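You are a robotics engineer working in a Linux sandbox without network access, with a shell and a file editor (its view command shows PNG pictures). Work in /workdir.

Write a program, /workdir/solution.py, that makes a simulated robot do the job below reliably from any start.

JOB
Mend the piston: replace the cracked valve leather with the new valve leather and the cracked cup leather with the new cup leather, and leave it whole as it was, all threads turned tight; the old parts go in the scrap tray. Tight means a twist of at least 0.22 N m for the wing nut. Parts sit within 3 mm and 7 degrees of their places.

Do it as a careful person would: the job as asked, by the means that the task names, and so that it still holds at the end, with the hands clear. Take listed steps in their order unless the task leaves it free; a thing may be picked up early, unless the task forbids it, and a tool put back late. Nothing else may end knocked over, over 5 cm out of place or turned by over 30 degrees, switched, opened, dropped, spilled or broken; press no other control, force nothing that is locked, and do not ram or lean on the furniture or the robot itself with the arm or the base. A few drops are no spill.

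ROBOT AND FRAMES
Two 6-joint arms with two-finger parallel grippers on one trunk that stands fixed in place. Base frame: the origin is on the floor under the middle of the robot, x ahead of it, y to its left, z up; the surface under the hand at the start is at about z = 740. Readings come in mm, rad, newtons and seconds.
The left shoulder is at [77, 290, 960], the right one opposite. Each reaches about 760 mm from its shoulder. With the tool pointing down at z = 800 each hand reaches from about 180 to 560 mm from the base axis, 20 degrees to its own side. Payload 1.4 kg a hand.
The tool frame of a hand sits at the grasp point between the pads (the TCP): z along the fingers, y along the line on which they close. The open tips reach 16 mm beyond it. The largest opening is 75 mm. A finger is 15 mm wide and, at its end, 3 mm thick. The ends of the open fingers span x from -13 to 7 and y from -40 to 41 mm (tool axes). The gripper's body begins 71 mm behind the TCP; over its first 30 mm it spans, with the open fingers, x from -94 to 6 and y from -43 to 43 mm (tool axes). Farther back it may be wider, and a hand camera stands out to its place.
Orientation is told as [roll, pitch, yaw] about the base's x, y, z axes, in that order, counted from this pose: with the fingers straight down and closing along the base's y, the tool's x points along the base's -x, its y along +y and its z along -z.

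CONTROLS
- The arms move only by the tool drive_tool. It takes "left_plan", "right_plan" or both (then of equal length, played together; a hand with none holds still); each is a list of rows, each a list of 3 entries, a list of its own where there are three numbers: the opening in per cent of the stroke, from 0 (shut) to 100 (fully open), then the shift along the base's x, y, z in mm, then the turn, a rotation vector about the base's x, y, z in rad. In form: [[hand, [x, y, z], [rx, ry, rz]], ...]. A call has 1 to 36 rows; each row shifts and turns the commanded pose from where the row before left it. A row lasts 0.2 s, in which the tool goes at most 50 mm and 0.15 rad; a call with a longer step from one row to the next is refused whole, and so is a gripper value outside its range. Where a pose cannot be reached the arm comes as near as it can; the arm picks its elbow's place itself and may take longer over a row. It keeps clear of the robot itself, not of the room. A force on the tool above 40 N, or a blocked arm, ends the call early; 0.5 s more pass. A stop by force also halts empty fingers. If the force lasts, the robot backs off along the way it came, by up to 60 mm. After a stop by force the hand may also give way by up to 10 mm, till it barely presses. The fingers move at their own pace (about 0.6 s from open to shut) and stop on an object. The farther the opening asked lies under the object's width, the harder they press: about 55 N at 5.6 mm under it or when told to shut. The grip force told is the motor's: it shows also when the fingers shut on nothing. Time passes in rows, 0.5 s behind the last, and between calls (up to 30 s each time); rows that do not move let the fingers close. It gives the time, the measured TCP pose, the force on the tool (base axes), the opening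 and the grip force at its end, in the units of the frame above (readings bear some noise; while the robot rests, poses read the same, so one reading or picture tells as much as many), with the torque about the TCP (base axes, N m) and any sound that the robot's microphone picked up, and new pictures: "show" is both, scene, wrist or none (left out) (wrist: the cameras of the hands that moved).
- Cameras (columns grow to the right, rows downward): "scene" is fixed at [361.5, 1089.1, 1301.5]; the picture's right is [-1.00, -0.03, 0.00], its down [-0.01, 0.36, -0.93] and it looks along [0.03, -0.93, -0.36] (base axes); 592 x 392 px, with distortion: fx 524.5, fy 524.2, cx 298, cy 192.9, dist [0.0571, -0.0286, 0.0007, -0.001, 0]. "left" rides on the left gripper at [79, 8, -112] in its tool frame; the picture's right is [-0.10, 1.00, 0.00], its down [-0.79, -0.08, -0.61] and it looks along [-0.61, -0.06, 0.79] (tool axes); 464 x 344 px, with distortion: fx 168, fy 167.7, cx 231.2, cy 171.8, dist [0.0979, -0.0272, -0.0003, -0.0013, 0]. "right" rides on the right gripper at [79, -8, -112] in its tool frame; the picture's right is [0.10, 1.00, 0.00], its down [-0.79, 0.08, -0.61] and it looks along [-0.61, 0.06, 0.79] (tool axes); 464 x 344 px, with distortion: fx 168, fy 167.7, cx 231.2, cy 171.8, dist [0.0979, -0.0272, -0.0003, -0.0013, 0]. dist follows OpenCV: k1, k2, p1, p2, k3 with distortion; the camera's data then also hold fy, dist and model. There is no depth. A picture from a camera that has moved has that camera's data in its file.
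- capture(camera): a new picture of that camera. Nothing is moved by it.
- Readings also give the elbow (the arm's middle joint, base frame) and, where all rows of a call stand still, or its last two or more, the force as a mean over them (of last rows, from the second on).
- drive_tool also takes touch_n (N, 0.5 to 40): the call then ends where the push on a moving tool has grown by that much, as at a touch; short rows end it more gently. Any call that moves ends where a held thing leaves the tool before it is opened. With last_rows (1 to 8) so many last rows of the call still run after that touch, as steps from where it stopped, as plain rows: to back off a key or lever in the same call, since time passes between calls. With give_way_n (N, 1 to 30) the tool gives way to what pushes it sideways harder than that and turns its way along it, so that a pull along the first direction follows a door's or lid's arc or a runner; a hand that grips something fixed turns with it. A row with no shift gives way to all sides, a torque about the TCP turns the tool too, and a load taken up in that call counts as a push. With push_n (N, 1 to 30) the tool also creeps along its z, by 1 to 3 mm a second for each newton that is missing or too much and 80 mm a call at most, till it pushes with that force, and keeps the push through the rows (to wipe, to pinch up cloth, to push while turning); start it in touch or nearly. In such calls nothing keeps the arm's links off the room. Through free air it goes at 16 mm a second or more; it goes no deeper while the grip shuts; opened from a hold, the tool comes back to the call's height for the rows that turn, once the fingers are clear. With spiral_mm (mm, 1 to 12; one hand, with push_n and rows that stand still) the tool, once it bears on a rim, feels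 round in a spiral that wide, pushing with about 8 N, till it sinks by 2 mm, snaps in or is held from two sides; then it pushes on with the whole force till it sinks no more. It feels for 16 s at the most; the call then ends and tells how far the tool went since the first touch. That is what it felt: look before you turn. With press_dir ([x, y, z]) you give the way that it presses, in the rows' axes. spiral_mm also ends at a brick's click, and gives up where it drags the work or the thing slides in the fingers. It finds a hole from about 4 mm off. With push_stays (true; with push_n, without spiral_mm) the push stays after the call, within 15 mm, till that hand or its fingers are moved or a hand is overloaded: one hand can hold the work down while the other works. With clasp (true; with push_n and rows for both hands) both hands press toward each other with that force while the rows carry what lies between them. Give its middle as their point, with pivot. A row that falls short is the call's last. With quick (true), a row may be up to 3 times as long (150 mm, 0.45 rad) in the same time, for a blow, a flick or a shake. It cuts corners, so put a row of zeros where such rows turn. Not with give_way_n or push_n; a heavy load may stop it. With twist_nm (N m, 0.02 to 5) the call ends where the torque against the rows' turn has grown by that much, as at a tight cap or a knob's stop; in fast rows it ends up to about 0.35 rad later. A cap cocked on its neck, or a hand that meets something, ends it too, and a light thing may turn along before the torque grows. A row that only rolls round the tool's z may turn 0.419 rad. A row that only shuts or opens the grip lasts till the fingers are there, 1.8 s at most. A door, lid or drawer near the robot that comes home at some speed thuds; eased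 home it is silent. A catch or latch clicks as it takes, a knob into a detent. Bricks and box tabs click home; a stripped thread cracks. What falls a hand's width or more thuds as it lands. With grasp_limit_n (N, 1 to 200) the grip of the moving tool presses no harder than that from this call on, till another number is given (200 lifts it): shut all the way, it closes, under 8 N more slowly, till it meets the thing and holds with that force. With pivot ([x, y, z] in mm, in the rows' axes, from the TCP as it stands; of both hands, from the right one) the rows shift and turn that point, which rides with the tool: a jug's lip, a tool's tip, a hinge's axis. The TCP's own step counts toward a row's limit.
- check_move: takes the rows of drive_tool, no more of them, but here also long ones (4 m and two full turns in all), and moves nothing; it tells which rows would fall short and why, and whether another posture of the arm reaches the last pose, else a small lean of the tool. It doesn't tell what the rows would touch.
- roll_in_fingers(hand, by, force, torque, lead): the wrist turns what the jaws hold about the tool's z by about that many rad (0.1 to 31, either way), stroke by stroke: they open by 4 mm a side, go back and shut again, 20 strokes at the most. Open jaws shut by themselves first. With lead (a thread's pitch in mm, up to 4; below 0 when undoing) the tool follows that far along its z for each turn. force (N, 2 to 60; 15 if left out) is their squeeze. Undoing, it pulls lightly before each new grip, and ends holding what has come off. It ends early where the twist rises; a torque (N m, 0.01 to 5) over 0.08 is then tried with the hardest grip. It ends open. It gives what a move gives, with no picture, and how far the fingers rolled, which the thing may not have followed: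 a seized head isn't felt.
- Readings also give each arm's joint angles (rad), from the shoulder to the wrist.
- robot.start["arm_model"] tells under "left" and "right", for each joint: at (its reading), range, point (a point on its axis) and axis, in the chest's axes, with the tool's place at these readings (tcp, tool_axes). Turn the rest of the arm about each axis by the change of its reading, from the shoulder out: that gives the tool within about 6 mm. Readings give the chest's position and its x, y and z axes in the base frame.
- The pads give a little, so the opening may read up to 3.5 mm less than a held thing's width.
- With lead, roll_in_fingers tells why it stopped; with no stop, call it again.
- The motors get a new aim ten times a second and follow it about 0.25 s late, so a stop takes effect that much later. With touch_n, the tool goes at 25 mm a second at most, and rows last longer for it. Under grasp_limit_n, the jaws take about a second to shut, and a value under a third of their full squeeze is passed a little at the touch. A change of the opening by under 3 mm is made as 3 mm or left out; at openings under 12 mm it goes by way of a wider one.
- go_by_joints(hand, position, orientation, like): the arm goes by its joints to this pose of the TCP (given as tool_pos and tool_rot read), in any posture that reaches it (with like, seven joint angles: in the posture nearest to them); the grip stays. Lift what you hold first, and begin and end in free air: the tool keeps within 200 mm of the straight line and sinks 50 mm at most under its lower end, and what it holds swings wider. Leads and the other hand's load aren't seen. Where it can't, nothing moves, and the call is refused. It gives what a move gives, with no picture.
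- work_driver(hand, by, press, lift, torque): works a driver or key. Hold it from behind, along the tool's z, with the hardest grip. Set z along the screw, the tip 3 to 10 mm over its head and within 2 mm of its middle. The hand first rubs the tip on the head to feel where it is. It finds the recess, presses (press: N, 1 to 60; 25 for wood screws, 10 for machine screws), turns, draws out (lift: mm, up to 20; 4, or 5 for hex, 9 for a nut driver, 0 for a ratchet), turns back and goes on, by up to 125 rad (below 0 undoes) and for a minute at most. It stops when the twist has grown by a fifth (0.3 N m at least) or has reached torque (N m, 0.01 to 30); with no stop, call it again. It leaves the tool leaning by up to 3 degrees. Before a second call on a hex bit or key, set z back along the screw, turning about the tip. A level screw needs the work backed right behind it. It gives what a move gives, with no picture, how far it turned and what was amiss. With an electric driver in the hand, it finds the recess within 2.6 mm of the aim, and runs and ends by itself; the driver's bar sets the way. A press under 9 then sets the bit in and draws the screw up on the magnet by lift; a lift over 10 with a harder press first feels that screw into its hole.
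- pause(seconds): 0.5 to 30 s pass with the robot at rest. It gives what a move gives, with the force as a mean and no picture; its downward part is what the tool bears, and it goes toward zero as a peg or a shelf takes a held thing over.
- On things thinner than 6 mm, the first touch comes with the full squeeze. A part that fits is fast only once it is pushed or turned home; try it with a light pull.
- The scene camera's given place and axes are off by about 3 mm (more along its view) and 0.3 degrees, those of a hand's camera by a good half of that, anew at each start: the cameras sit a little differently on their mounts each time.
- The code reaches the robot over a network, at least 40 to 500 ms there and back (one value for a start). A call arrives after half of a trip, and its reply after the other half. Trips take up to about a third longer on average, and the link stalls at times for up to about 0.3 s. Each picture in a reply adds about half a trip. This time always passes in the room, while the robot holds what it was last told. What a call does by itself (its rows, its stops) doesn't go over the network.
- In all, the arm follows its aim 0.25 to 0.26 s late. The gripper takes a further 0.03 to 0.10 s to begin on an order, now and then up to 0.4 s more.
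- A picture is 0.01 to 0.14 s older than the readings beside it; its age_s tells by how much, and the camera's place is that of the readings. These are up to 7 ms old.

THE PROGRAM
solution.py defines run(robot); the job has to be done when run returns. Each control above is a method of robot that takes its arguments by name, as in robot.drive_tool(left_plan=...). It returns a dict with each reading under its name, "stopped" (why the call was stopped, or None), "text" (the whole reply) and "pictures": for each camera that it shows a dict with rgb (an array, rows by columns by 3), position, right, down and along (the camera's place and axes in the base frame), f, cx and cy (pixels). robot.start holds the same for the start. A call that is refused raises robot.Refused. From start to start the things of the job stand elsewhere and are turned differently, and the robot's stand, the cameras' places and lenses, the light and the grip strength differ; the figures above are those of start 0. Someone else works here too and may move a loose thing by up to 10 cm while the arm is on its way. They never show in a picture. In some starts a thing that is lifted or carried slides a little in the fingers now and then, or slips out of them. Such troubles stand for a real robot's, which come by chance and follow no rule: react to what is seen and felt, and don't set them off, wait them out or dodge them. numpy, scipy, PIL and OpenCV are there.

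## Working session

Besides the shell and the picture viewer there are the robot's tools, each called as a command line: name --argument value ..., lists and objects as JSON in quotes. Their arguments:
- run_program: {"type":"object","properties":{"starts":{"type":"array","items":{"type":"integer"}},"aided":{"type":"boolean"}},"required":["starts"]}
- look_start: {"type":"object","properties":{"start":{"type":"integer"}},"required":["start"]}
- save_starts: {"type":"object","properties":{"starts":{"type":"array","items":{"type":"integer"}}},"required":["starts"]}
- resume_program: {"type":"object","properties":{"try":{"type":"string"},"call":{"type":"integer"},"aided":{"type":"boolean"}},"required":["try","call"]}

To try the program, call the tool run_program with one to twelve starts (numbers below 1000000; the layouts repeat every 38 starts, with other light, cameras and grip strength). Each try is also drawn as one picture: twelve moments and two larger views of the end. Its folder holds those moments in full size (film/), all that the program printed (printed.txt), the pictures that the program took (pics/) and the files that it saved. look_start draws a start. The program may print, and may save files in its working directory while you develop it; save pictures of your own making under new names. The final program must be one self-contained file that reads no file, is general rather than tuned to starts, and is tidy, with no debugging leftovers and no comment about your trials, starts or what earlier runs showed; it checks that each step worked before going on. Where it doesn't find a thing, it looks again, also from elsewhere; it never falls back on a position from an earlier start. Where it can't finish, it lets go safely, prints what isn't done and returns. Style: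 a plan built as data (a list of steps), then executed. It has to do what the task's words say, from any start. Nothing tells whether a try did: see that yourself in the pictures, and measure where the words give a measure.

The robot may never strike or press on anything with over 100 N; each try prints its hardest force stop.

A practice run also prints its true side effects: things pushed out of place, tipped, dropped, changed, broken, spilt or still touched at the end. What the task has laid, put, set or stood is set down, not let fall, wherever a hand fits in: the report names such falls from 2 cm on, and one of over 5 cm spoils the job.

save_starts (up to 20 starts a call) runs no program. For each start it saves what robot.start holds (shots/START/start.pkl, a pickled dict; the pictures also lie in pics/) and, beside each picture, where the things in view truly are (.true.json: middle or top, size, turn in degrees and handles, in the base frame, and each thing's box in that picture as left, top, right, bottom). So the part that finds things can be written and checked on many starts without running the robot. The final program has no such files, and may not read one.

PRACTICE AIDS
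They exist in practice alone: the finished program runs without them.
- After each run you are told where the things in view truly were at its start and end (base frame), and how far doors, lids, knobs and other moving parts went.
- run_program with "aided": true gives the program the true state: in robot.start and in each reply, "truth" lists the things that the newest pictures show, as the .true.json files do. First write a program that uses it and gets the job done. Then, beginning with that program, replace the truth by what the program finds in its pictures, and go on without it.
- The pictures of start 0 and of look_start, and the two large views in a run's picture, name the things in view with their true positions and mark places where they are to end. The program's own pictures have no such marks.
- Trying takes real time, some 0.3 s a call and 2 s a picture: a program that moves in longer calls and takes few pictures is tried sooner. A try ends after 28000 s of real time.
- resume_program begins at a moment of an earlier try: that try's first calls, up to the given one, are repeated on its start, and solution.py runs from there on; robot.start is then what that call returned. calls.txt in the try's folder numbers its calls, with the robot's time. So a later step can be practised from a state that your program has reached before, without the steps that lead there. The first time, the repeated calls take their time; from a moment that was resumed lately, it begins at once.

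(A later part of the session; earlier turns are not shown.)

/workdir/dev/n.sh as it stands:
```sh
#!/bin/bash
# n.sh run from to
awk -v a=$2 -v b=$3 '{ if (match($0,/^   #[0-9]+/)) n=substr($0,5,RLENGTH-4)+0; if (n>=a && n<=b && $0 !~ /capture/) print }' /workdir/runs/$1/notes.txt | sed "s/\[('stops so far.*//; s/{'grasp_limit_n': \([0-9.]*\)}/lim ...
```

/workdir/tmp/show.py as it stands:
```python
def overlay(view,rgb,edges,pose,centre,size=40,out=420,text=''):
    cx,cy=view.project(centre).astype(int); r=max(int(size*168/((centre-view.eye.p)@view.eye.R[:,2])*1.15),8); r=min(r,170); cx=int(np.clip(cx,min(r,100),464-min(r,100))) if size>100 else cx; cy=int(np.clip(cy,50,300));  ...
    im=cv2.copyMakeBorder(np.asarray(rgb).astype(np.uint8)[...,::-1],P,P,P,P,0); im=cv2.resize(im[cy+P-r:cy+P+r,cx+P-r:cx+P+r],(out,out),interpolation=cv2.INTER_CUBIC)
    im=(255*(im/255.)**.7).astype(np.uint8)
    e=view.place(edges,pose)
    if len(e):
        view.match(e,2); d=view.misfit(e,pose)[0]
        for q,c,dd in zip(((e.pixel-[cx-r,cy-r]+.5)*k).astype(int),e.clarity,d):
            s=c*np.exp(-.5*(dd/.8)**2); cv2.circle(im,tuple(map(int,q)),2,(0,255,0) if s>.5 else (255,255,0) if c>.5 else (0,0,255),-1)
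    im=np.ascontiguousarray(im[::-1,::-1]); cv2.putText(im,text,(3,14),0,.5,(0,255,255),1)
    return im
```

run_program --starts '[4,9,15,27,14,8,1,5,19,25,31,35]' --aided true

```text
start 4: the program ran to its end; ended at 1511 s after 563 calls; force stops 0; side effects: none; picture: runs/017_start4/film.png
truly, at the start (base frame, mm): new valve leather middle [468.0, 140.0, 772.0], turned -82.0 degrees; new cup leather middle [549.0, 18.0, 755.0], turned -1.0 degrees; wing nut middle [485.0, -70.0, 808.0], turned -90.0 degrees; cracked cup leather middle [485.0, -70.0, 789.0], turned -90.0 degrees; scrap tray top [505.0, -255.0, 744.0], turned -90.0 degrees; peg board middle [510.0, 147.0, 759.0], turned -82.0 degrees; scrap tray middle [505.0, -255.0, 754.0], turned -90.0 degrees
truly, at the end (base frame, mm): new valve leather middle [485.0, -70.0, 772.0], turned -109.0 degrees; valve seat middle [485.0, -71.0, 783.0], turned -111.0 degrees; new cup leather middle [485.0, -71.0, 789.0], turned -14.0 degrees; wing nut middle [486.0, -75.0, 817.0], turned -83.0 degrees; cracked valve leather middle [493.0, -225.0, 746.0], turned -104.0 degrees; cracked cup leather middle [521.0, -287.0, 751.0], turned -156.0 degrees; scrap tray top [505.0, -255.0, 744.0], turned -90.0 degrees; scrap tray middle [505.0, -255.0, 754.0], turned -90.0 degrees; peg board middle [510.0, 146.0, 759.0], turned -82.0 degrees
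#195  the new valve leather on the rod: the new valve leather cannot be put down as it is held.
#262 put the new cup leather on the rod: the new cup leather is no longer where it was.
#434 put the wing nut back: the wing nut is nowhere to be seen.
#532 turn the wing nut tight: the wing nut does not show on the rod.
#535 turn the wing nut tight: the wing nut does not show on the rod.
#538 turn the wing nut tight: the wing nut does not show on the rod.
#541 turn the wing nut tight: the wing nut does not show on the rod.
#544 turn the wing nut tight: the wing nut does not show on the rod.
#547 turn the wing nut tight: the wing nut does not show on the rod.
#550 turn the wing nut tight: the wing nut does not show on the rod.
#557 turn the wing nut tight: the wing nut does not show on the rod.
#560 turn the wing nut tight: the wing nut does not show on the rod.
#563 n the wing nut tight; see that the cracked leathers lie in the tray; draw the hands clear.

start 9: the program ran to its end; ended at 986 s after 391 calls; force stops 0; side effects: none; picture: runs/017_start9/film.png
truly, at the start (base frame, mm): new valve leather middle [365.0, 136.0, 772.0], turned -85.0 degrees; valve seat middle [435.0, -70.0, 783.0], turned -90.0 degrees; new cup leather middle [530.0, -62.0, 747.0], turned 142.0 degrees; wing nut middle [435.0, -70.0, 808.0], turned -90.0 degrees; cracked valve leather middle [435.0, -70.0, 772.0], turned -90.0 degrees; cracked cup leather middle [435.0, -70.0, 789.0], turned -90.0 degrees; scrap tray top [455.0, -255.0, 744.0], turned -90.0 degrees; peg board middle [408.0, 140.0, 759.0], turned -85.0 degrees; scrap tray middle [455.0, -255.0, 754.0], turned -90.0 degrees
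truly, at the end (base frame, mm): new valve leather middle [436.0, -69.0, 772.0], turned -180.0 degrees; valve seat middle [435.0, -70.0, 783.0], turned -92.0 degrees; new cup leather middle [436.0, -70.0, 789.0], turned 139.0 degrees; wing nut middle [434.0, -83.0, 818.0], turned -86.0 degrees; cracked valve leather middle [473.0, -225.0, 746.0], turned -63.0 degrees; cracked cup leather middle [445.0, -286.0, 751.0], turned -132.0 degrees; scrap tray top [455.0, -255.0, 744.0], turned -90.0 degrees; scrap tray middle [455.0, -255.0, 754.0], turned -90.0 degrees; peg board middle [408.0, 140.0, 759.0], turned -85.0 degrees
#364 turn the wing nut tight: the wing nut does not show on the rod.
#367 turn the wing nut tight: the wing nut does not show on the rod.
#370 turn the wing nut tight: the wing nut does not show on the rod.
#373 turn the wing nut tight: the wing nut does not show on the rod.
#376 turn the wing nut tight: the wing nut does not show on the rod.
#379 turn the wing nut tight: the wing nut does not show on the rod.
#382 turn the wing nut tight: the wing nut does not show on the rod.
#385 turn the wing nut tight: the wing nut does not show on the rod.
#388 turn the wing nut tight: the wing nut does not show on the rod.
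#391 n the wing nut tight; see that the cracked leathers lie in the tray; draw the hands clear.

start 15: the program ran to its end; ended at 1007 s after 447 calls; force stops 0; side effects: none; picture: runs/017_start15/film.png
truly, at the start (base frame, mm): new valve leather middle [535.0, 212.0, 772.0], turned -78.0 degrees; valve seat middle [485.0, 30.0, 783.0], turned -90.0 degrees; new cup leather middle [652.0, 76.0, 747.0], turned 64.0 degrees; wing nut middle [485.0, 30.0, 808.0], turned -90.0 degrees; cracked valve leather middle [485.0, 30.0, 772.0], turned -90.0 degrees; cracked cup leather middle [485.0, 30.0, 789.0], turned -90.0 degrees; scrap tray top [505.0, -155.0, 744.0], turned -90.0 degrees; scrap tray middle [505.0, -155.0, 754.0], turned -90.0 degrees; peg board middle [577.0, 221.0, 759.0], turned -78.0 degrees
truly, at the end (base frame, mm): new valve leather middle [486.0, 30.0, 772.0], turned -102.0 degrees; valve seat middle [485.0, 30.0, 783.0], turned -104.0 degrees; new cup leather middle [484.0, 30.0, 789.0], turned 60.0 degrees; wing nut middle [485.0, 30.0, 808.0], turned -93.0 degrees; cracked valve leather middle [492.0, -186.0, 746.0], turned -113.0 degrees; cracked cup leather middle [524.0, -123.0, 751.0], turned -108.0 degrees; scrap tray top [505.0, -155.0, 744.0], turned -90.0 degrees; scrap tray middle [505.0, -155.0, 754.0], turned -90.0 degrees; peg board middle [577.0, 221.0, 759.0], turned -78.0 degrees
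#243 put the new cup leather on the rod: the way chosen for the new cup leather no longer fits.
#310 put the wing nut back: the wing nut slipped out of the fingers.
#447 The piston is mended.

start 27: the program ran to its end; ended at 985 s after 412 calls; force stops 0; side effects: none; picture: runs/017_start27/film.png
truly, at the start (base frame, mm): new valve leather middle [597.0, 232.0, 772.0], turned -93.0 degrees; valve seat middle [485.0, 80.0, 783.0], turned -90.0 degrees; new cup leather middle [391.0, 149.0, 747.0], turned 59.0 degrees; wing nut middle [485.0, 80.0, 808.0], turned -90.0 degrees; cracked valve leather middle [485.0, 80.0, 772.0], turned -90.0 degrees; cracked cup leather middle [485.0, 80.0, 789.0], turned -90.0 degrees; scrap tray top [505.0, -105.0, 744.0], turned -90.0 degrees; scrap tray middle [505.0, -105.0, 754.0], turned -90.0 degrees; peg board middle [639.0, 229.0, 759.0], turned -93.0 degrees
truly, at the end (base frame, mm): new valve leather middle [486.0, 80.0, 772.0], turned -107.0 degrees; valve seat middle [485.0, 80.0, 783.0], turned -110.0 degrees; new cup leather middle [485.0, 80.0, 789.0], turned 68.0 degrees; wing nut middle [485.0, 80.0, 808.0], turned -98.0 degrees; cracked valve leather middle [491.0, -138.0, 746.0], turned -117.0 degrees; cracked cup leather middle [520.0, -76.0, 751.0], turned -104.0 degrees; scrap tray top [505.0, -105.0, 744.0], turned -90.0 degrees; scrap tray middle [505.0, -105.0, 754.0], turned -90.0 degrees; peg board middle [639.0, 229.0, 759.0], turned -93.0 degrees
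#412 The piston is mended.

start 14: the program ran to its end; ended at 1014 s after 435 calls; force stops 0; side effects: none; picture: runs/017_start14/film.png
truly, at the start (base frame, mm): new valve leather middle [306.0, 186.0, 772.0], turned -95.0 degrees; valve seat middle [435.0, -20.0, 783.0], turned -90.0 degrees; new cup leather middle [265.0, 257.0, 755.0], turned 177.0 degrees; wing nut middle [435.0, -20.0, 808.0], turned -90.0 degrees; cracked valve leather middle [435.0, -20.0, 772.0], turned -90.0 degrees; cracked cup leather middle [435.0, -20.0, 789.0], turned -90.0 degrees; scrap tray top [455.0, -205.0, 744.0], turned -90.0 degrees; peg board middle [349.0, 182.0, 759.0], turned -95.0 degrees; scrap tray middle [455.0, -205.0, 754.0], turned -90.0 degrees
truly, at the end (base frame, mm): new valve leather middle [436.0, -20.0, 772.0], turned -82.0 degrees; valve seat middle [435.0, -21.0, 783.0], turned -129.0 degrees; new cup leather middle [434.0, -21.0, 789.0], turned 91.0 degrees; wing nut middle [435.0, -20.0, 808.0], turned -96.0 degrees; cracked valve leather middle [443.0, -236.0, 746.0], turned -117.0 degrees; cracked cup leather middle [470.0, -175.0, 751.0], turned -106.0 degrees; scrap tray top [455.0, -205.0, 744.0], turned -90.0 degrees; peg board middle [349.0, 182.0, 759.0], turned -95.0 degrees; scrap tray middle [455.0, -205.0, 754.0], turned -90.0 degrees
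#435 The piston is mended.

start 8: the program ran to its end; ended at 930 s after 395 calls; force stops 0; side effects: none; picture: runs/017_start8/film.png
truly, at the start (base frame, mm): new valve leather middle [576.0, 225.0, 772.0], turned -102.0 degrees; valve seat middle [485.0, 30.0, 783.0], turned -90.0 degrees; new cup leather middle [391.0, 240.0, 747.0], turned 103.0 degrees; wing nut middle [485.0, 30.0, 808.0], turned -90.0 degrees; cracked valve leather middle [485.0, 30.0, 772.0], turned -90.0 degrees; cracked cup leather middle [485.0, 30.0, 789.0], turned -90.0 degrees; scrap tray top [505.0, -155.0, 744.0], turned -90.0 degrees; scrap tray middle [505.0, -155.0, 754.0], turned -90.0 degrees; peg board middle [617.0, 216.0, 759.0], turned -102.0 degrees
truly, at the end (base frame, mm): new valve leather middle [485.0, 30.0, 772.0], turned -120.0 degrees; new cup leather middle [485.0, 30.0, 789.0], turned 87.0 degrees; wing nut middle [485.0, 30.0, 808.0], turned -91.0 degrees; cracked valve leather middle [492.0, -187.0, 746.0], turned -78.0 degrees; cracked cup leather middle [522.0, -124.0, 751.0], turned -92.0 degrees; scrap tray top [505.0, -155.0, 744.0], turned -90.0 degrees; scrap tray middle [505.0, -155.0, 754.0], turned -90.0 degrees; peg board middle [617.0, 216.0, 759.0], turned -102.0 degrees
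#395 The piston is mended.

start 1: the program ran to its end; ended at 890 s after 399 calls; force stops 0; side effects: none; picture: runs/017_start1/film.png
truly, at the start (base frame, mm): new valve leather middle [532.0, 125.0, 772.0], turned -76.0 degrees; valve seat middle [485.0, -70.0, 783.0], turned -90.0 degrees; new cup leather middle [389.0, 141.0, 747.0], turned -175.0 degrees; wing nut middle [485.0, -70.0, 808.0], turned -90.0 degrees; cracked valve leather middle [485.0, -70.0, 772.0], turned -90.0 degrees; cracked cup leather middle [485.0, -70.0, 789.0], turned -90.0 degrees; scrap tray middle [505.0, -255.0, 754.0], turned -90.0 degrees; peg board middle [573.0, 135.0, 759.0], turned -76.0 degrees
truly, at the end (base frame, mm): new valve leather middle [486.0, -70.0, 772.0], turned -74.0 degrees; valve seat middle [485.0, -71.0, 783.0], turned -140.0 degrees; new cup leather middle [485.0, -71.0, 789.0], turned -175.0 degrees; wing nut middle [485.0, -70.0, 808.0], turned -96.0 degrees; cracked valve leather middle [491.0, -289.0, 746.0], turned -99.0 degrees; cracked cup leather middle [520.0, -226.0, 751.0], turned -87.0 degrees; scrap tray top [505.0, -255.0, 744.0], turned -90.0 degrees; scrap tray middle [505.0, -255.0, 754.0], turned -90.0 degrees; peg board middle [573.0, 135.0, 759.0], turned -76.0 degrees
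#399 The piston is mended.

start 5: the program ran to its end; ended at 960 s after 402 calls; force stops 0; side effects: none; picture: runs/017_start5/film.png
truly, at the start (base frame, mm): new valve leather middle [540.0, 96.0, 772.0], turned -95.0 degrees; valve seat middle [435.0, -20.0, 783.0], turned -90.0 degrees; new cup leather middle [342.0, 161.0, 747.0], turned -8.0 degrees; wing nut middle [435.0, -20.0, 808.0], turned -90.0 degrees; cracked valve leather middle [435.0, -20.0, 772.0], turned -90.0 degrees; cracked cup leather middle [435.0, -20.0, 789.0], turned -90.0 degrees; scrap tray top [455.0, -205.0, 744.0], turned -90.0 degrees; scrap tray middle [455.0, -205.0, 754.0], turned -90.0 degrees; peg board middle [582.0, 93.0, 759.0], turned -95.0 degrees
truly, at the end (base frame, mm): new valve leather middle [435.0, -21.0, 772.0], turned -104.0 degrees; valve seat middle [435.0, -21.0, 783.0], turned -135.0 degrees; new cup leather middle [435.0, -20.0, 789.0], turned -1.0 degrees; wing nut middle [435.0, -20.0, 808.0], turned -100.0 degrees; cracked valve leather middle [471.0, -235.0, 746.0], turned -134.0 degrees; cracked cup leather middle [436.0, -174.0, 751.0], turned -127.0 degrees; scrap tray top [455.0, -205.0, 744.0], turned -90.0 degrees; scrap tray middle [455.0, -205.0, 754.0], turned -90.0 degrees
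#115 take off the wing nut: the wing nut slipped out of the fingers.
#249 put the new cup leather on the rod: the left hand does not go down to its place.
#402 The piston is mended.

start 19: the program ran to its end; ended at 1247 s after 537 calls; force stops 0; side effects: none; picture: runs/017_start19/film.png
truly, at the start (base frame, mm): new valve leather middle [510.0, 103.0, 772.0], turned -104.0 degrees; valve seat middle [435.0, -120.0, 783.0], turned -90.0 degrees; new cup leather middle [567.0, -57.0, 754.0], turned 21.0 degrees; wing nut middle [435.0, -120.0, 808.0], turned -90.0 degrees; cracked valve leather middle [435.0, -120.0, 772.0], turned -90.0 degrees; cracked cup leather middle [435.0, -120.0, 789.0], turned -90.0 degrees; scrap tray top [455.0, -305.0, 744.0], turned -90.0 degrees; scrap tray middle [455.0, -305.0, 754.0], turned -90.0 degrees; peg board middle [551.0, 93.0, 759.0], turned -104.0 degrees
truly, at the end (base frame, mm): new valve leather middle [435.0, -120.0, 772.0], turned -98.0 degrees; valve seat middle [435.0, -121.0, 783.0], turned -35.0 degrees; new cup leather middle [331.0, -123.0, 747.0], turned 7.0 degrees; wing nut middle [354.0, -40.0, 752.0], turned -131.0 degrees; cracked valve leather middle [472.0, -336.0, 746.0], turned -151.0 degrees; cracked cup leather middle [442.0, -275.0, 751.0], turned -120.0 degrees; scrap tray top [455.0, -305.0, 744.0], turned -90.0 degrees; scrap tray middle [455.0, -305.0, 754.0], turned -90.0 degrees
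#256 put the new cup leather on the rod: the right hand does not go down to its place.
#283 put the new cup leather on the rod: the right hand does not go down to its place.
#324 put the new cup leather on the rod: the right hand does not go down to its place.
#352 put the new cup leather on the rod: the right hand does not go down to its place.
#380 put the new cup leather on the rod: the right hand does not go down to its place.
#407 put the new cup leather on the rod: the right hand does not go down to its place.
#434 put the new cup leather on the rod: the right hand does not go down to its place.
#463 put the new cup leather on the rod: the right hand does not go down to its place.
#526 put the new cup leather on the rod: the new cup leather does not go on the rod.
#537 n the wing nut tight; see that the cracked leathers lie in the tray; draw the hands clear.

start 25: the program ran to its end; ended at 990 s after 401 calls; force stops 0; side effects: none; picture: runs/017_start25/film.png
truly, at the start (base frame, mm): new valve leather middle [405.0, 203.0, 772.0], turned -115.0 degrees; new cup leather middle [517.0, -39.0, 747.0], turned 163.0 degrees; wing nut middle [435.0, -20.0, 808.0], turned -90.0 degrees; cracked cup leather middle [435.0, -20.0, 789.0], turned -90.0 degrees; scrap tray top [455.0, -205.0, 744.0], turned -90.0 degrees; peg board middle [444.0, 185.0, 759.0], turned -115.0 degrees; scrap tray middle [455.0, -205.0, 754.0], turned -90.0 degrees
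truly, at the end (base frame, mm): new valve leather middle [436.0, -20.0, 772.0], turned -117.0 degrees; valve seat middle [435.0, -20.0, 783.0], turned -47.0 degrees; new cup leather middle [435.0, -20.0, 789.0], turned 149.0 degrees; wing nut middle [435.0, -20.0, 808.0], turned -99.0 degrees; cracked valve leather middle [470.0, -235.0, 746.0], turned -150.0 degrees; cracked cup leather middle [441.0, -175.0, 751.0], turned -106.0 degrees; scrap tray top [455.0, -205.0, 744.0], turned -90.0 degrees; scrap tray middle [455.0, -205.0, 754.0], turned -90.0 degrees; peg board middle [444.0, 185.0, 759.0], turned -115.0 degrees
#211 4 (right hand): the held thing left the tool; the commanded pose is now the measured one).
#212 put the valve seat back: the valve seat slipped out of the fingers.
#246 put the new cup leather on the rod: the new cup leather is no longer where it was.
#401 The piston is mended.

start 31: the program ran to its end; ended at 938 s after 380 calls; force stops 0; side effects: none; picture: runs/017_start31/film.png
truly, at the start (base frame, mm): new valve leather middle [530.0, 71.0, 772.0], turned -85.0 degrees; valve seat middle [485.0, -120.0, 783.0], turned -90.0 degrees; new cup leather middle [401.0, 135.0, 747.0], turned 61.0 degrees; wing nut middle [485.0, -120.0, 808.0], turned -90.0 degrees; cracked valve leather middle [485.0, -120.0, 772.0], turned -90.0 degrees; cracked cup leather middle [485.0, -120.0, 789.0], turned -90.0 degrees; scrap tray top [505.0, -305.0, 744.0], turned -90.0 degrees; scrap tray middle [505.0, -305.0, 754.0], turned -90.0 degrees
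truly, at the end (base frame, mm): new valve leather middle [484.0, -120.0, 772.0], turned -80.0 degrees; valve seat middle [485.0, -120.0, 783.0], turned -78.0 degrees; new cup leather middle [485.0, -120.0, 789.0], turned 40.0 degrees; wing nut middle [485.0, -120.0, 808.0], turned -94.0 degrees; cracked valve leather middle [492.0, -338.0, 746.0], turned -63.0 degrees; cracked cup leather middle [520.0, -276.0, 751.0], turned -80.0 degrees; scrap tray top [505.0, -305.0, 744.0], turned -90.0 degrees; scrap tray middle [505.0, -305.0, 754.0], turned -90.0 degrees
#380 The piston is mended.

start 35: the program ran to its end; ended at 799 s after 322 calls; force stops 0; side effects: none; picture: runs/017_start35/film.png
truly, at the start (base frame, mm): new valve leather middle [414.0, 211.0, 772.0], turned -76.0 degrees; valve seat middle [485.0, 30.0, 783.0], turned -90.0 degrees; new cup leather middle [580.0, 31.0, 747.0], turned -79.0 degrees; wing nut middle [485.0, 30.0, 808.0], turned -90.0 degrees; cracked valve leather middle [485.0, 30.0, 772.0], turned -90.0 degrees; cracked cup leather middle [485.0, 30.0, 789.0], turned -90.0 degrees; scrap tray top [505.0, -155.0, 744.0], turned -90.0 degrees; peg board middle [455.0, 221.0, 759.0], turned -76.0 degrees; scrap tray middle [505.0, -155.0, 754.0], turned -90.0 degrees
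truly, at the end (base frame, mm): new valve leather middle [485.0, 30.0, 772.0], turned -47.0 degrees; valve seat middle [485.0, 30.0, 783.0], turned -152.0 degrees; new cup leather middle [485.0, 30.0, 789.0], turned -76.0 degrees; wing nut middle [485.0, 30.0, 817.0], turned -90.0 degrees; cracked valve leather middle [489.0, -185.0, 746.0], turned -137.0 degrees; cracked cup leather middle [520.0, -126.0, 751.0], turned -104.0 degrees; scrap tray top [505.0, -155.0, 744.0], turned -90.0 degrees; peg board middle [455.0, 221.0, 759.0], turned -76.0 degrees; scrap tray middle [505.0, -155.0, 754.0], turned -90.0 degrees
#241 put the new cup leather on the rod: the new cup leather is no longer where it was.
#311 turn the wing nut tight: no arm can turn the wing nut.
#312 turn the wing nut tight: no arm can turn the wing nut.
#313 turn the wing nut tight: no arm can turn the wing nut.
#314 turn the wing nut tight: no arm can turn the wing nut.
#315 turn the wing nut tight: no arm can turn the wing nut.
#316 turn the wing nut tight: no arm can turn the wing nut.
#317 turn the wing nut tight: no arm can turn the wing nut.
#318 turn the wing nut tight: no arm can turn the wing nut.
#319 turn the wing nut tight: no arm can turn the wing nut.
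#322 n the wing nut tight; see that the cracked leathers lie in the tray; draw the hands clear.
```

```bash
cd /workdir && grep -n "STEP put the wing nut back" runs/017_start9/notes.txt; W=190 dev/n.sh 017_start9 290 366 | cut -c1-190
```

```text
385:STEP put the wing nut back t 554.6 # 245
  G290 r st 0.95 bd 0.64
   #291 t662.4 r 9r g75 d[-9.9 -6.7  0.8] rz0.90  -> [482.6, -15.3, 915.6] F [2.2, 1.7, 1.4] Tz 0.0 w 74.8 0.1  
  G292 r st 0.90 bd 0.63
  nut on rod 0.19 level 65.0 seen 67.1 yaw 60 ([434.0, -83.0, 818.0], -86.0, 35, [793.0, 843.0])
  seek nut sure False 0.41 ev 5 [(0.69, 24)] (27,-21,-60)T19/35
   #293 t676.5 r 18r g75 d[-174.6   30.8   -3.2] rz-1.46  -> [309.3, 15.4, 913.8] F [1.5, 1.2, 0.4] Tz -0.02 w 74.8 0.1  
  G294 r st 0.89 tr 0.90 bd 0.71
   #295 t679.2 r 9r g75 d[-2.   1.1 -0.8] rz0.90  -> [307.3, 14.3, 915.7] F [0.2, -0.4, 0.3] Tz 0.0 w 74.8 0.1  
  G296 r st 0.83 tr 0.87 bd 0.66
   #297 t681.9 r 9r g75 d[-1.3  1.1 -0.4] rz0.90  -> [306.4, 16.4, 913.3] F [2.8, 4.5, 1.0] Tz 0.01 w 74.8 0.1  
  G298 r st 0.92 bd 0.76
  nut on rod 0.22 level 65.0 seen 64.3 yaw 154 ([434.0, -83.0, 818.0], -86.0, 35, [793.0, 843.0])
  seek nut sure False 0.41 ev 12 [(0.41, 104)] (-9,-158,-60)T16/35
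   #299 t699.7 r 24r g75 d[ 209.1 -290.6    1.6] rz-2.65  -> [514.3, -273.1, 917.2] F [4.3, 0.6, 0.8] Tz -0.01 w 74.8 0.0  
  G300 r tr 0.92
   #301 t702.4 r 9r g75 d[ 1.6 -0.3 -2.6] rz0.90  -> [515.2, -275.9, 911.8] F [2.7, -0.2, 2.0] Tz -0.04 w 74.8 0.0  
  G302 r st 0.88 tr 0.67
   #303 t705.1 r 9r g75 d[-0.4  2.8 -1. ] rz0.90  -> [515.7, -272.7, 909.5] F [-0.2, -0.4, 0.5] Tz 0.01 w 74.8 0.0  
  G304 r st 0.93 tr 0.91 bd 0.81
  nut on rod 0.31 level 65.0 seen 65.4 yaw 78 ([434.0, -83.0, 818.0], -86.0, 35, [793.0, 843.0])
  seek nut sure False 0.55 ev 10 [(0.55, 40)] (-13,105,-57)T3/35
   #305 t719.5 r 21r g75 d[-95.8 302.6 -58.2] rz-1.11  -> [419.9, 31.2, 850.1] F [1.2, 2.1, 1.7] Tz 0.04 w 74.8 0.0  
  G306 r st 0.90 tr 0.87 bd 0.65
   #307 t722.2 r 9r g75 d[-0.7  3.2  1.6] rz0.90  -> [420.5, 33.1, 856.9] F [-1.0, -1.3, 0.1] Tz 0.01 w 74.8 0.0  
  G308 r st 0.85 bd 0.65
   #309 t724.9 r 9r g75 d[-1.2  1.1  0. ] rz0.90  -> [419.4, 34.4, 854.4] F [2.0, 1.3, 0.7] Tz 0.0 w 74.8 0.1  
  G310 r st 0.84 bd 0.52
  nut on rod 0.21 level 65.0 seen 67.6 yaw 44 ([434.0, -83.0, 818.0], -86.0, 35, [793.0, 843.0])
  seek nut sure False 0.34 ev 3 [(0.34, 72)] (-25,-78,-46)T48/35
   #311 t738.2 r 20r g75 d[ 124.7 -193.7   65.1] rz-2.20  -> [541.5, -156.9, 917.4] F [5.3, 2.9, 0.4] Tz -0.02 w 74.8 0.0  
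  G312 r tr 0.95
   #313 t741.3 r 11r g75 d[ 2.3 -1.7  2. ] rz0.90  -> [544.9, -159.2, 919.8] F [7.0, 2.9, 0.7] Tz -0.05 w 74.8 0.0  
  G314 r bd 0.70
   #315 t744.4 r 11r g75 d[ 0.3 -0.5 -3.1] rz0.89  -> [545.6, -159.4, 920.2] F [-1.1, -0.1, -0.4] Tz -0.05 w 74.8 0.1  
  G316 r st 0.80 bd 0.73
  nut on rod 0.32 level 65.0 seen 66.8 yaw 118 ([434.0, -83.0, 818.0], -86.0, 35, [793.0, 843.0])
  seek nut sure False 0.54 ev 18 [(0.54, 73)] (-29,108,-56)T0/35
   #317 t761.5 r 19r g75 d[-240.2 -263.8   39.9] rz-1.54  -> [308.0, -423.6, 958.2] F [1.1, -0.5, 1.7] Tz 0.04 w 74.8 0.1  
   #318 t766.5 l 22r g75 d[ 111.3 -272.8  -49.2] rz-1.70  -> [408.9, 146.4, 913.6] F [1.8, -1.1, 0.6] Tz 0.0 w 75.0 0.1  
  G319 l st 0.91 bd 0.64
   #320 t769.2 l 9r g75 d[0.1 2.4 0.6] rz0.90  -> [406.8, 147.4, 914.5] F [1.4, -0.4, 0.7] Tz -0.02 w 75.0 0.0  
  G321 l st 0.90 tr 0.76 bd 0.73
   #322 t771.9 l 9r g75 d[-0.7  1.9 -0.6] rz0.91  -> [406.3, 149.5, 909.0] F [1.5, -1.1, 0.8] Tz -0.05 w 75.0 0.1  
  G323 l st 0.92 bd 0.76
  nut on rod 0.28 level 65.0 seen 64.1 yaw 88 ([434.0, -83.0, 818.0], -86.0, 35, [793.0, 843.0])
  seek nut sure False 0.48 ev 16 [(0.28, 12), (0.51, 76)] (35,-78,-54)T69/35
   #324 t789.9 l 21r g75 d[-111.5  272.    47.7] rz-0.08  -> [296.0, 423.8, 957.4] F [0.4, 0.1, 0.2] Tz 0.03 w 75.0 0.1  
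   #325 t795.4 r 24r g75 d[ 179.9  267.1 -105.3] rz-0.18  -> [487.7, -156.5, 858.8] F [0.8, 0.3, 1.1] Tz 0.02 w 74.8 0.1  
  G326 r st 0.96 tr 0.93
   #327 t798.1 r 9r g75 d[-0.2  0.9 -2.2] rz0.90  -> [486.6, -157.2, 855.4] F [-4.2, -0.9, 1.4] Tz -0.07 w 74.8 0.0  
  G328 r st 0.90 tr 0.59 bd 0.63 oval 0.81(-1,-1,-0)
   #329 t800.8 r 9r g75 d[-1.1  2.8  1. ] rz0.90  -> [484.4, -154.7, 851.9] F [0.9, -0.2, -0.5] Tz -0.04 w 74.8 0.0  
  G330 r st 0.82 tr 0.93 bd 0.73 oval 0.81(-2,-1,-0)
  nut on rod 0.30 level 65.0 seen 65.7 yaw 87 ([434.0, -83.0, 818.0], -86.0, 35, [793.0, 843.0])
  seek nut sure False 0.41 ev 12 [(0.49, 68), (0.29, 43)] (23,92,-67)T6/35
   #331 t817.8 r 24r g75 d[-168.4 -145.5   60.1] rz-2.11  -> [315.3, -297.8, 912.8] F [2.6, -0.5, 0.5] Tz 0.05 w 74.8 0.1  
  G332 r st 0.87 tr 0.86
   #333 t820.5 r 9r g75 d[ 1.2  0.9 -3.2] rz0.89  -> [318.3, -298.6, 911.3] F [-0.2, -1.4, -0.2] Tz -0.02 w 74.8 0.1  
  G334 r st 0.90 tr 0.86 bd 0.73
   #335 t823.2 r 9r g75 d[-0.3  4.1  0.2] rz0.91  -> [317.9, -294.3, 910.8] F [1.3, -0.1, 1.2] Tz -0.04 w 74.8 0.0  
  G336 r st 0.85 tr 0.85 bd 0.57
  nut on rod 0.29 level 65.0 seen 64.5 yaw 58 ([434.0, -83.0, 818.0], -86.0, 35, [793.0, 843.0])
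  seek nut sure False 0.61 ev 21 [(0.61, 68)] (46,81,-50)T35/35
   #337 t842.4 r 30r g75 d[159.6 291.5 -56. ] rz-1.19  -> [472.7, 0.6, 850.3] F [7.4, 6.0, 1.7] Tz -0.04 w 74.8 0.2  
  G338 r st 0.93 tr 0.92 bd 0.66
   #339 t845.1 r 9r g75 d[1.4 0.9 3.1] rz0.89  -> [477.8, -2.8, 852.8] F [2.4, 1.6, 1.1] Tz -0.04 w 74.8 0.1  
  G340 r st 0.91 bd 0.53
   #341 t847.8 r 9r g75 d[-3.   3.5  0. ] rz0.90  -> [475.5, 0.3, 855.6] F [-1.5, -1.3, -0.4] Tz 0.01 w 74.8 0.1  
  G342 r st 0.88 bd 0.66
  nut on rod 0.20 level 65.0 seen 67.7 yaw 75 ([434.0, -83.0, 818.0], -86.0, 35, [793.0, 843.0])
  seek nut sure False 0.33 ev 3 [(0.48, 47), (0.26, 27), (0.1, 20)] (10,-15,-27)T10/35
   #343 t857.2 r 18r g75 d[28.3 44.3 64.7] rz-1.71  -> [503.4, 45.8, 916.8] F [-0.2, 1.3, -0.3] Tz 0.04 w 74.8 0.1  
  G344 r tr 0.82
   #345 t860.1 r 10r g75 d[36.8 26.7  1.7] rz0.90  -> [539.3, 73.1, 918.0] F [0.4, -0.3, 0.0] Tz -0.01 w 74.8 0.0  
  G346 r bd 0.53
   #347 t863.0 r 10r g75 d[-34.2 -27.1  -1.7] rz0.89  -> [505.1, 45.9, 916.1] F [-2.6, -1.2, -2.0] Tz -0.03 w 74.8 0.1  
  G348 r bd 0.48
  nut on rod 0.10 level 65.0 seen 64.7 yaw -7 ([434.0, -83.0, 818.0], -86.0, 35, [793.0, 843.0])
  seek nut sure False 0.40 ev 5 [(0.4, 52)] (51,-85,-51)T53/35
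   #349 t884.0 r 28r g75 d[-199.6 -469.    39.3] rz-1.90  -> [306.5, -421.6, 960.7] F [0.3, -0.5, -0.6] Tz 0.06 w 74.8 0.1  
   #350 t888.7 l 20r g75 d[ 212.  -143.7  -47.3] rz-1.35  -> [507.3, 280.6, 909.1] F [9.7, -0.5, 1.0] Tz 0.01 w 75.0 0.1  
  G351 l st 0.97 bd 0.61
   #352 t891.4 l 9r g75 d[-0.2  2.8 -0.1] rz0.89  -> [506.3, 280.3, 912.6] F [-0.8, -0.2, -0.3] Tz 0.0 w 75.0 0.1  
  G353 l bd 0.63
   #354 t894.1 l 9r g75 d[-0.4  2.1  0.3] rz0.90  -> [506.7, 281.6, 909.0] F [-5.6, 0.9, -2.3] Tz -0.08 w 75.0 0.1  
  G355 l bd 0.67
  nut on rod 0.00 level 65.0 seen 65.0 yaw -1 ([434.0, -83.0, 818.0], -86.0, 35, [793.0, 843.0])
  seek nut sure False 0.35 ev 5 [(0.35, 98)] (321,-207,-71)T104/35
   #356 t914.1 l 21r g75 d[-197.8   13.9   -1.1] rz-1.75  -> [309.0, 299.7, 909.9] F [1.0, 1.1, 0.1] Tz 0.01 w 75.0 0.0  
  G357 l st 0.97 bd 0.70
   #358 t916.8 l 9r g75 d[-1.8  1.7 -0.8] rz0.90  -> [305.9, 298.1, 909.2] F [-0.9, 0.2, 0.2] Tz -0.03 w 75.0 0.2  
  G359 l st 0.89 tr 0.81 bd 0.74
   #360 t919.6 l 9r g75 d[-1.   1.6  0. ] rz0.91  -> [307.4, 300.5, 908.9] F [4.0, 0.7, 0.4] Tz -0.04 w 75.0 0.0  
  G361 l bd 0.64
  nut on rod 0.37 level 65.0 seen 66.0 yaw 113 ([434.0, -83.0, 818.0], -86.0, 35, [793.0, 843.0])
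  seek nut sure True 0.56 ev 24 [(0.56, 92)] ONROD
STEP turn the wing nut tight t 919.6 # 361
   #362 t940.6 l 13r g75 d[-10.4 121.2  49.5] rz-0.50  -> [295.7, 422.3, 957.8] F [-1.4, -1.1, -0.5] Tz 0.02 w 75.0 0.0  
   #363 t946.2 r 25r g62 d[129.3 361.7 -92.1] rz0.96  -> [436.6, -61.5, 872.4] F [0.4, 0.5, 2.3] Tz -0.01 w 61.8 0.1  
  L364 r st 0.92 tr 0.79 bd 0.64
  nut on rod 0.25 level 66.0 seen 69.0 yaw 93 ([434.0, -83.0, 818.0], -86.0, 35, [793.0, 843.0])
!! While trying to turn the wing nut tight: the wing nut does not show on the rod.
   #365 t948.6 r 6r g62 d[ 4.  -0.7  5.7] rz0.00  -> [438.4, -61.9, 874.2] F [-1.0, -1.2, -0.6] Tz -0.01 w 61.8 0.0  
   #366 t950.2 r 3r g62 d[-4.2  0.8 -6.3] rz-0.00  -> [436.9, -61.6, 870.5] F [1.3, 0.5, 1.4] Tz 0.04 w 61.8 0.1  
```

```bash
cd /workdir && W=170 dev/n.sh 017_start9 245 274; echo; grep -n "^STEP" runs/017_start4/notes.txt | tail -4
```

```text
  G245 r st 0.90 tr 0.93 bd 0.61
  ncup on rod 0.62 level 41.5 seen 41.4 yaw -4 ([436.0, -70.0, 789.0], 139.0, 0, [781.0, 796.0])
  verify ncup sure True (-1,0,-0)T0/0
STEP put the wing nut back t 554.6 # 245
 TAKE wing nut right yaw 0.98 pitch 0.30 slack 18 cost 1.9 [327.52 -64.36 766.25] ([339.0, -60.0, 752.0], -134.0, 0, [740.0, 764.0])
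   #246 t558.0 r 9r g36 d[-98.   11.8 -33.7] rz0.77  -> [341.2, -49.5, 804.2] F [1.5, 1.8, 1.1] Tz -0.07 w 35.0 0.0  
  G247 r st 0.87 tr 0.66 bd 0.95 nut 0.77(-1,2,0)
   #248 t561.9 r 15r g36 d[-2.2  0.9 -0.2] rz-0.20  -> [335.7, -48.3, 800.9] F [-0.2, -0.3, -0.2] Tz -0.03 w 35.0 0.0  
   #249 t565.9 r 17r g36 d[ -0.2   0.7 -32.1] rz0.00  -> [337.4, -46.8, 769.6] F [-0.5, 0.5, -0.1] Tz -0.03 w 35.0 0.1  
  G250 r st 0.81 tr 0.35 bd 0.98 nut 0.65(-1,2,0)
   #251 t568.2 r 7r g36 d[-0.1 -0.1  0.9] rz-0.01  -> [335.8, -47.5, 769.0] F [-0.7, -0.3, -0.6] Tz -0.01 w 35.0 0.1  
   #252 t569.2 r 1r g0 d[0. 0. 0.] rz0.00 lim200.0 -> [335.8, -47.3, 769.1] F [0.4, 0.3, -1.0] Tz 0.02 w 16.3 51.1  
 CLASP 16.3 51.1 dz -1.4 ([339.0, -61.0, 752.0], -134.0, 0, [740.0, 764.0])
   #253 t571.4 r 8r g0 d[ 1.  -0.3 13.4] rz-0.00  -> [336.3, -47.9, 780.7] F [0.6, 0.8, -1.4] Tz -0.01 w 16.3 50.8  
  L254 r nut* 0.63(-1,3,1)z12.0 st 0.85 tr 0.38 bd 0.94
 PUT rod_spots [ 5.    0.43 24.05] [-0.29  0.   -0.96]
   #255 t575.2 r 14r g0 d[ 98.9 -13.3  74.2] rz0.79  -> [435.2, -59.7, 856.2] F [-2.4, -0.8, -0.3] Tz -0.04 w 16.3 51.4  
  G256 r nut* 0.59(0,1,-1)z87.1 st 0.83 bd 0.61
   #257 t578.9 r 14r g0 d[ 0.5 -1.  -0.1] rz-0.02  -> [435.4, -61.5, 853.6] F [-0.5, -0.1, -1.7] Tz -0.04 w 16.3 51.3  
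   #258 t582.3 r 14r g0 d[ 0.1 -0.4  2.6] rz0.00  -> [435.6, -61.8, 856.5] F [1.1, -0.4, -0.4] Tz -0.02 w 16.3 51.0  
   #259 t584.4 r 7r g0 d[ 0.1 -0.  -6.9] rz0.00  -> [436.0, -62.4, 851.3] F [0.1, -0.5, -1.0] Tz 0.0 w 16.3 51.4  
  G260 r nut* 0.55(0,1,-1)z82.1 st 0.84 bd 0.69
   #261 t588.0 r 14r g0 d[-1.2 -0.4 -0.7] rz-0.00  -> [434.3, -63.1, 848.4] F [0.3, 0.3, -1.0] Tz 0.0 w 16.3 50.8  
   #262 t591.5 r 14r g0 d[0.1 0.3 0.2] rz0.00  -> [433.8, -62.4, 848.6] F [1.3, 0.1, -0.7] Tz -0.01 w 16.3 50.5  
   #263 t597.2 r 25r g0 d[  0.5   0.2 -18. ] rz0.00  -> [434.9, -61.7, 838.8] F [0.4, 0.1, 1.4] Tz 0.0 w 16.3 50.7  
  L264 r nut* 0.61(-0,8,-6)T10/0z65.0 st 0.83 bd 0.70
   #265 t600.3 r 11r g0 d[-0.   1.  19.3] rz0.00  -> [432.9, -62.0, 848.6] F [0.3, 0.3, -1.2] Tz 0.02 w 16.3 51.1  
  G266 r nut* 0.60(-0,7,-5)T10/1z74.9 st 0.83 bd 0.75
   #267 t604.2 r 15r g0 d[ -0.8 -11.4   2.4] rz0.02  -> [433.1, -72.6, 852.4] F [1.4, 0.9, -1.2] Tz 0.01 w 16.3 50.7  
   #268 t609.8 r 25r g0 d[  0.8   0.1 -18.4] rz-0.00  -> [434.6, -71.5, 837.8] F [2.1, 1.6, 0.8] Tz -0.01 w 16.3 51.2  
  L269 r nut* 0.65(-0,7,-4)T0/9z66.2 st 0.81 bd 0.82
   #270 t612.1 r 7r g0 d[ 1.   1.8 -0.1] rz0.00  -> [435.7, -70.3, 837.5] F [-1.0, -0.2, -0.2] Tz 0.01 w 16.3 50.8  
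 LETGO lag 3.6 ([435.0, -78.0, 822.0], -90.0, 9, [806.0, 839.0])
   #271 t613.1 r 1r g28 d[0. 0. 0.] rz0.00 lim200 -> [436.4, -70.4, 838.2] F [1.3, 0.9, -0.3] Tz 0.0 w 28.4 0.0  
   #272 t616.6 r 14r g28 d[ 1.1 -0.3 32.6] rz0.00  -> [437.9, -71.5, 869.9] F [-0.8, 0.6, -0.4] Tz -0.04 w 28.4 0.1  
   #273 t617.6 r 1r g75 d[0. 0. 0.] rz0.00 lim200 -> [437.8, -71.2, 869.6] F [5.1, 2.5, 0.4] Tz 0.04 w 74.8 0.1  
  G274 r st 0.79 bd 0.79
  nut on rod 0.41 level 65.0 seen 67.5 yaw 103 ([434.0, -83.0, 818.0], -86.0, 35, [793.0, 843.0])
  verify nut sure False (1,13,-0)T0/35

352:STEP put the valve seat back t 516.6 # 228
392:STEP put the new cup leather on the rod t 575.7 # 254
466:STEP put the wing nut back t 698.1 # 303
864:STEP turn the wing nut tight t 1447.6 # 529
```

```bash
cd /workdir && cat tmp/lib.py; cat tmp/ins.py; cat tmp/clasp.py
```

```text
import os; os.environ['OMP_NUM_THREADS']='1'
import pickle,sys,time,glob
for f in sorted(glob.glob('/workdir/src/[a-z]_*.py')): exec(open(f).read())
exec(open('/workdir/tmp/show.py').read()); sys.path.insert(0,'/workdir/tmp'); from mont import mont
np.set_printoptions(precision=2,suppress=True,linewidth=200); cv2.setNumThreads(1)
SH={'nut':'wing nut','seat':'valve seat','ocup':'cracked cup leather','oval':'cracked valve leather','ncup':'new cup leather','nval':'new valve leather'}
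@cache
def views(run): return {v['n']:v for v in (pickle.load(open(f'/workdir/tmp/views_{run}.pkl','rb')) if run<'016' else pickle.load(open(f'/workdir/runs/{run}/log.pkl','rb'))[0][1]['views'])}
def load(run,n):
    v=views(run)[n]
    P=dict(nut=WingNut('wing nut',BRASS),seat=Seat('valve seat',BRASS),ocup=CupLeather('cracked cup leather',GREY),oval=ValveLeather('cracked valve leather',GREY),ncup=CupLeather('new cup leather',TAN),nval=ValveLeather('new valve leather',TAN))
    sc=Scene(list(P.values()))
    for m,p in zip(sc.landmarks,v['marks']): m.pose=p and Pose(*p); m.sure=True
    view=View(v['pic'],Pose(*v['mount']),v['width']); view.eye=Pose(*v['eye']); view.raw=v['pic']['rgb']; view.n=n; view.v=v
    off=np.r_[v['stand'][:2]-v['origin'][0],0]
    for p in P.values():
        t=v['truth'].get(p.name) or next((w['truth'][p.name] for w in views(run).values() if p.name in w['truth']),None); p.truth=t
        if t:
            R=turn(np.radians(t['yaw'])*UP)@turn([np.radians(t['tilt']),0,0]); p.true=t['centre']+off
            p.pose=Pose(p.true-R[:,2]*p.height/2,R); p.sure=True
            if v['parts'][p.name][2]: sc.on_rod[p]=sc.stand.pose.inverse()@p.pose
            if v['held']==p.name: sc.in_hand=p
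    return sc,P,view
import re,glob,sys,numpy as np
np.set_printoptions(precision=1,suppress=True,linewidth=200,sign=' ',floatmode='fixed')
for f in sorted(glob.glob(f'runs/{sys.argv[1]}_*/notes.txt')):
    L=open(f).read().split('\n')
    for i,l in enumerate(L):
        if l.startswith(' PUT rod_spots'):
            seg=[]
            for m in L[i+1:]:
                seg.append(m)
                if m.startswith((' LETGO','!!')): break
            moves=[(m.split()[2],int(m.split()[3][:-1]),np.array(re.search(r'd\[(.*?)\]',m).group(1).split(),float),np.array(eval(re.search(r'-> (\[.*?\])',m).group(1)))) for m in seg if m.startswith('   #') and 'capture' not in m]
            G=[re.search(r'(\w+\* \S+)',m).group(1) for m in seg if re.match(r'  [GL]\d',m) and '*' in m]
            k=next((j for j,m in enumerate(moves) if j>2 and m[1]>=17 and m[2][2]<-12),None)
            if k is None: continue
            side=moves[0][0]; b=moves[k][3][:2]-(77,290 if side=='l' else -290); b/=np.linalg.norm(b); R=np.array([[b[0],b[1],0],[-b[1],b[0],0],[0,0,1]])
            ax=np.array(re.findall(r'\[(.*?)\]',l)[1].split(),float)
            print(f[9:-10].ljust(8),side,f'p{-ax[0]:.2f}',G[-1].ljust(28),'in',R@(moves[k][3]-moves[k-1][3]-moves[k][2]),'end',R@(moves[-1][3]-moves[k-1][3]-sum(m[2] for m in moves[k:])),len(moves)-k,'OK' if 'LETGO' in seg[-1] else 'FAIL')
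import re,glob,sys,numpy as np
for f in sorted(glob.glob(f'runs/{sys.argv[1]}_*/notes.txt')):
    lvl=None; out=[]
    for m in open(f):
        g=re.search(r'nut on rod \S+ level (\S+) seen (\S+).*\[(\S+), \S+\]\)',m)
        if g: lvl=float(g.group(1)); tr=float(g.group(3))-740
        if 'STEP' in m: lvl=None
        if lvl and ' 1r g0 d[0. 0. 0.]' in m:
            z=eval(re.search(r'-> (\[.*?\])',m).group(1))[2]; w=float(re.search(r' w (\S+)',m).group(1)); out.append((z-lvl,w,lvl-tr))
    med=np.median([o[0] for o in out])
    print(f[9:-10],' '.join(f"{o[0]-med+o[2]:.0f}"+(f'[{o[1]}]' if abs(o[1]-16.4)>.5 else '') for o in out),f'lvl err {np.mean([o[2] for o in out]):.1f}')
```

```bash
cd /workdir && cat tmp/show.py tmp/mont.py tmp/t4.py; W=170 dev/n.sh 017_start4 303 345 | grep -v "^   #" | cut -c1-150
```

```text
def overlay(view,rgb,edges,pose,centre,size=40,out=420,text=''):
    cx,cy=view.project(centre).astype(int); r=max(int(size*168/((centre-view.eye.p)@view.eye.R[:,2])*1.15),8); r=min(r,170); cx=int(np.clip(cx,min(r,100),464-min(r,100))) if size>100 else cx; cy=int(np.clip(cy,50,300)); k=out/2/r; P=600
    im=cv2.copyMakeBorder(np.asarray(rgb).astype(np.uint8)[...,::-1],P,P,P,P,0); im=cv2.resize(im[cy+P-r:cy+P+r,cx+P-r:cx+P+r],(out,out),interpolation=cv2.INTER_CUBIC)
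    im=(255*(im/255.)**.7).astype(np.uint8)
    e=view.place(edges,pose)
    if len(e):
        view.match(e,2); d=view.misfit(e,pose)[0]
        for q,c,dd in zip(((e.pixel-[cx-r,cy-r]+.5)*k).astype(int),e.clarity,d):
            s=c*np.exp(-.5*(dd/.8)**2); cv2.circle(im,tuple(map(int,q)),2,(0,255,0) if s>.5 else (255,255,0) if c>.5 else (0,0,255),-1)
    im=np.ascontiguousarray(im[::-1,::-1]); cv2.putText(im,text,(3,14),0,.5,(0,255,255),1)
    return im
import sys, cv2, numpy as np, glob
def mont(files,out,cols=3,scale=1.0,crop=None,flip=False):
    ims=[]
    for f in files:
        im=cv2.imread(f) if isinstance(f,str) else f
        if crop: im=im[crop[1]:crop[3],crop[0]:crop[2]]
        if flip: im=im[::-1,::-1]
        im=cv2.resize(im,None,fx=scale,fy=scale,interpolation=cv2.INTER_CUBIC)
        if isinstance(f,str): cv2.putText(im,f.split('/')[-1][:-4],(3,14),0,0.5,(0,255,255),1)
        ims.append(im)
    H=max(i.shape[0] for i in ims);W=max(i.shape[1] for i in ims)
    ims=[cv2.copyMakeBorder(i,0,H-i.shape[0],0,W-i.shape[1],0) for i in ims]
    while len(ims)%cols: ims.append(np.zeros_like(ims[0]))
    cv2.imwrite(out,np.vstack([np.hstack(ims[i:i+cols]) for i in range(0,len(ims),cols)]))
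if __name__=='__main__':
    out=sys.argv[1];cols=int(sys.argv[2]);scale=float(sys.argv[3])
    crop=None if sys.argv[4]=='-' else [int(x) for x in sys.argv[4].split(',')]
    mont(sys.argv[5:],out,cols,scale,crop)
exec(open('/workdir/tmp/lib.py').read())
import re
np.set_printoptions(precision=1,sign=' ',floatmode='fixed')
ALL={}
for run in '0 2 4 6 7 8 9 14 15 22 27 30'.split():
    run='015_start'+run; V=views(run); ns=sorted(V); Z={}; clasps=[]; z={}
    for m in open(f'runs/{run}/notes.txt'):
        if m.startswith('   #'):
            n=int(m.split()[0][1:])
            if 'capture' in m: Z[n]=z.get(m.split()[2][0])
            else: Z[n]=z[m.split()[2]]=eval(re.search(r'-> (\[.*?\])',m).group(1))[2]
        if m.startswith(' CLASP'): clasps.append(n)
    for i,n in enumerate(ns):
        v=V[n]
        if not(v['held'] and V[ns[i-2]]['held'] and not V[ns[i-3]]['held']): continue
        sc,P,view=load(run,n); p=sc.in_hand
        if norm((p.true-sc.stand.pose.p)[:2])>12: continue
        mount=Pose(*v['mount']); tool=view.eye@mount.inverse(); grasp=Pose(*v['grasp']); hold=Pose(*v['hold'])
        pre=V[ns[i-3]]; c=max(k for k in clasps if k<n); dz=(Pose(*pre['eye'])@mount.inverse()).p[2]+Z[c]-Z[pre['n']]-grasp.p[2]
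        p0=Pose(*pre['parts'][p.name][0]); R=turn(-tool.yaw*UP)
        def err(pose): return R@((tool@grasp.inverse()@pose)(p.height/2*UP)-p.true)
        view.eye=grasp@mount; out=[err(grasp@hold)]; ag=[]
        g=grasp@hold; ray=g.p-view.eye.p; g=g+ray*(p0.p[2]-dz-g.p[2])/ray[2]
        for lz in (.02,.1,.3,3):
            f=fit_outline([view],sc.outline(p),g,[4,4,lz,.003,.003,.15]); out.append(err(f.pose)); ag.append(f.agreement)
        ALL.setdefault(p.name,[]).append((run[9:],-hold.R[0,2],dz,np.array(out),ag))
for k,L in ALL.items():
    print(k,'mean x',np.mean([l[3][:,0] for l in L],0),'sd x',np.std([l[3][:,0] for l in L],0),'sd y',np.std([l[3][:,1] for l in L],0),'z',np.mean([l[3][:,2] for l in L],0),np.std([l[3][:,2] for l in L],0))
    if 'new' in k:
        for r,p,dz,e,ag in L: print('  ',r,f'p{p:.2f} dz {dz:.1f}','x',e[:,0],'z',e[:,2],f'{ag[0]:.2f} {ag[-1]:.2f}')
  G303 r st 0.82 bd 0.66
  ncup on rod 0.51 level 41.5 seen 41.4 yaw -19 ([485.0, -70.0, 789.0], -13.0, 0, [781.0, 796.0])
  verify ncup sure True (0,0,-0)T0/0
STEP put the wing nut back t 698.1 # 303
 TAKE wing nut right yaw 0.80 pitch 0.30 slack 18 cost 2.1 [366.65 -42.83 765.98] ([373.0, -35.0, 752.0], -132.0, 0, [740.0, 764.0])
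  G305 r st 0.85 tr 0.49 bd 0.63 nut 0.76(-1,3,0)
  G309 r st 0.78 nut 0.66(-1,3,0)
 CLASP 16.4 50.0 dz -0.3 ([373.0, -36.0, 752.0], -132.0, 0, [740.0, 764.0])
  L313 r nut* 0.65(0,4,-0)z8.6 st 0.83
 PUT rod_spots [ 3.37  0.47 25.6 ] [-0.29 -0.   -0.96]
  G315 r nut* 0.54(0,2,-2)z87.6 st 0.83 bd 0.56
  G319 r nut* 0.51(-0,2,-2)z82.0 st 0.83 bd 0.52
  L325 r nut* 0.62(-1,8,-7)T10/0WRONGz64.6 st 0.80 bd 0.54
  G327 r nut* 0.60(-1,7,-7)T10/1z75.5 st 0.82 bd 0.48
  L330 r nut* 0.62(-1,8,-4)T1/10z66.1 st 0.79 bd 0.79
 LETGO lag 2.5 ([486.0, -77.0, 822.0], -88.0, 10, [805.0, 838.0])
  G335 r st 0.79 bd 0.68
  nut on rod 0.34 level 65.0 seen 64.7 yaw 86 ([487.0, -80.0, 818.0], -90.0, 35, [793.0, 843.0])
  verify nut sure False (-2,10,-1)T0/35
  G337 r st 0.93 tr 0.89 bd 0.35
  G339 r st 0.88 tr 0.86 bd 0.60
  G341 r st 0.86 bd 0.47
  nut on rod 0.25 level 65.0 seen 66.8 yaw 97 ([487.0, -80.0, 818.0], -90.0, 35, [793.0, 843.0])
  seek nut sure False 0.31 ev 1 [(0.34, 62), (0.25, 27)] (-19,-114,-75)T131/35
  G343 r st 0.90 tr 0.84 bd 0.48
  G345 r st 0.82 bd 0.60
```

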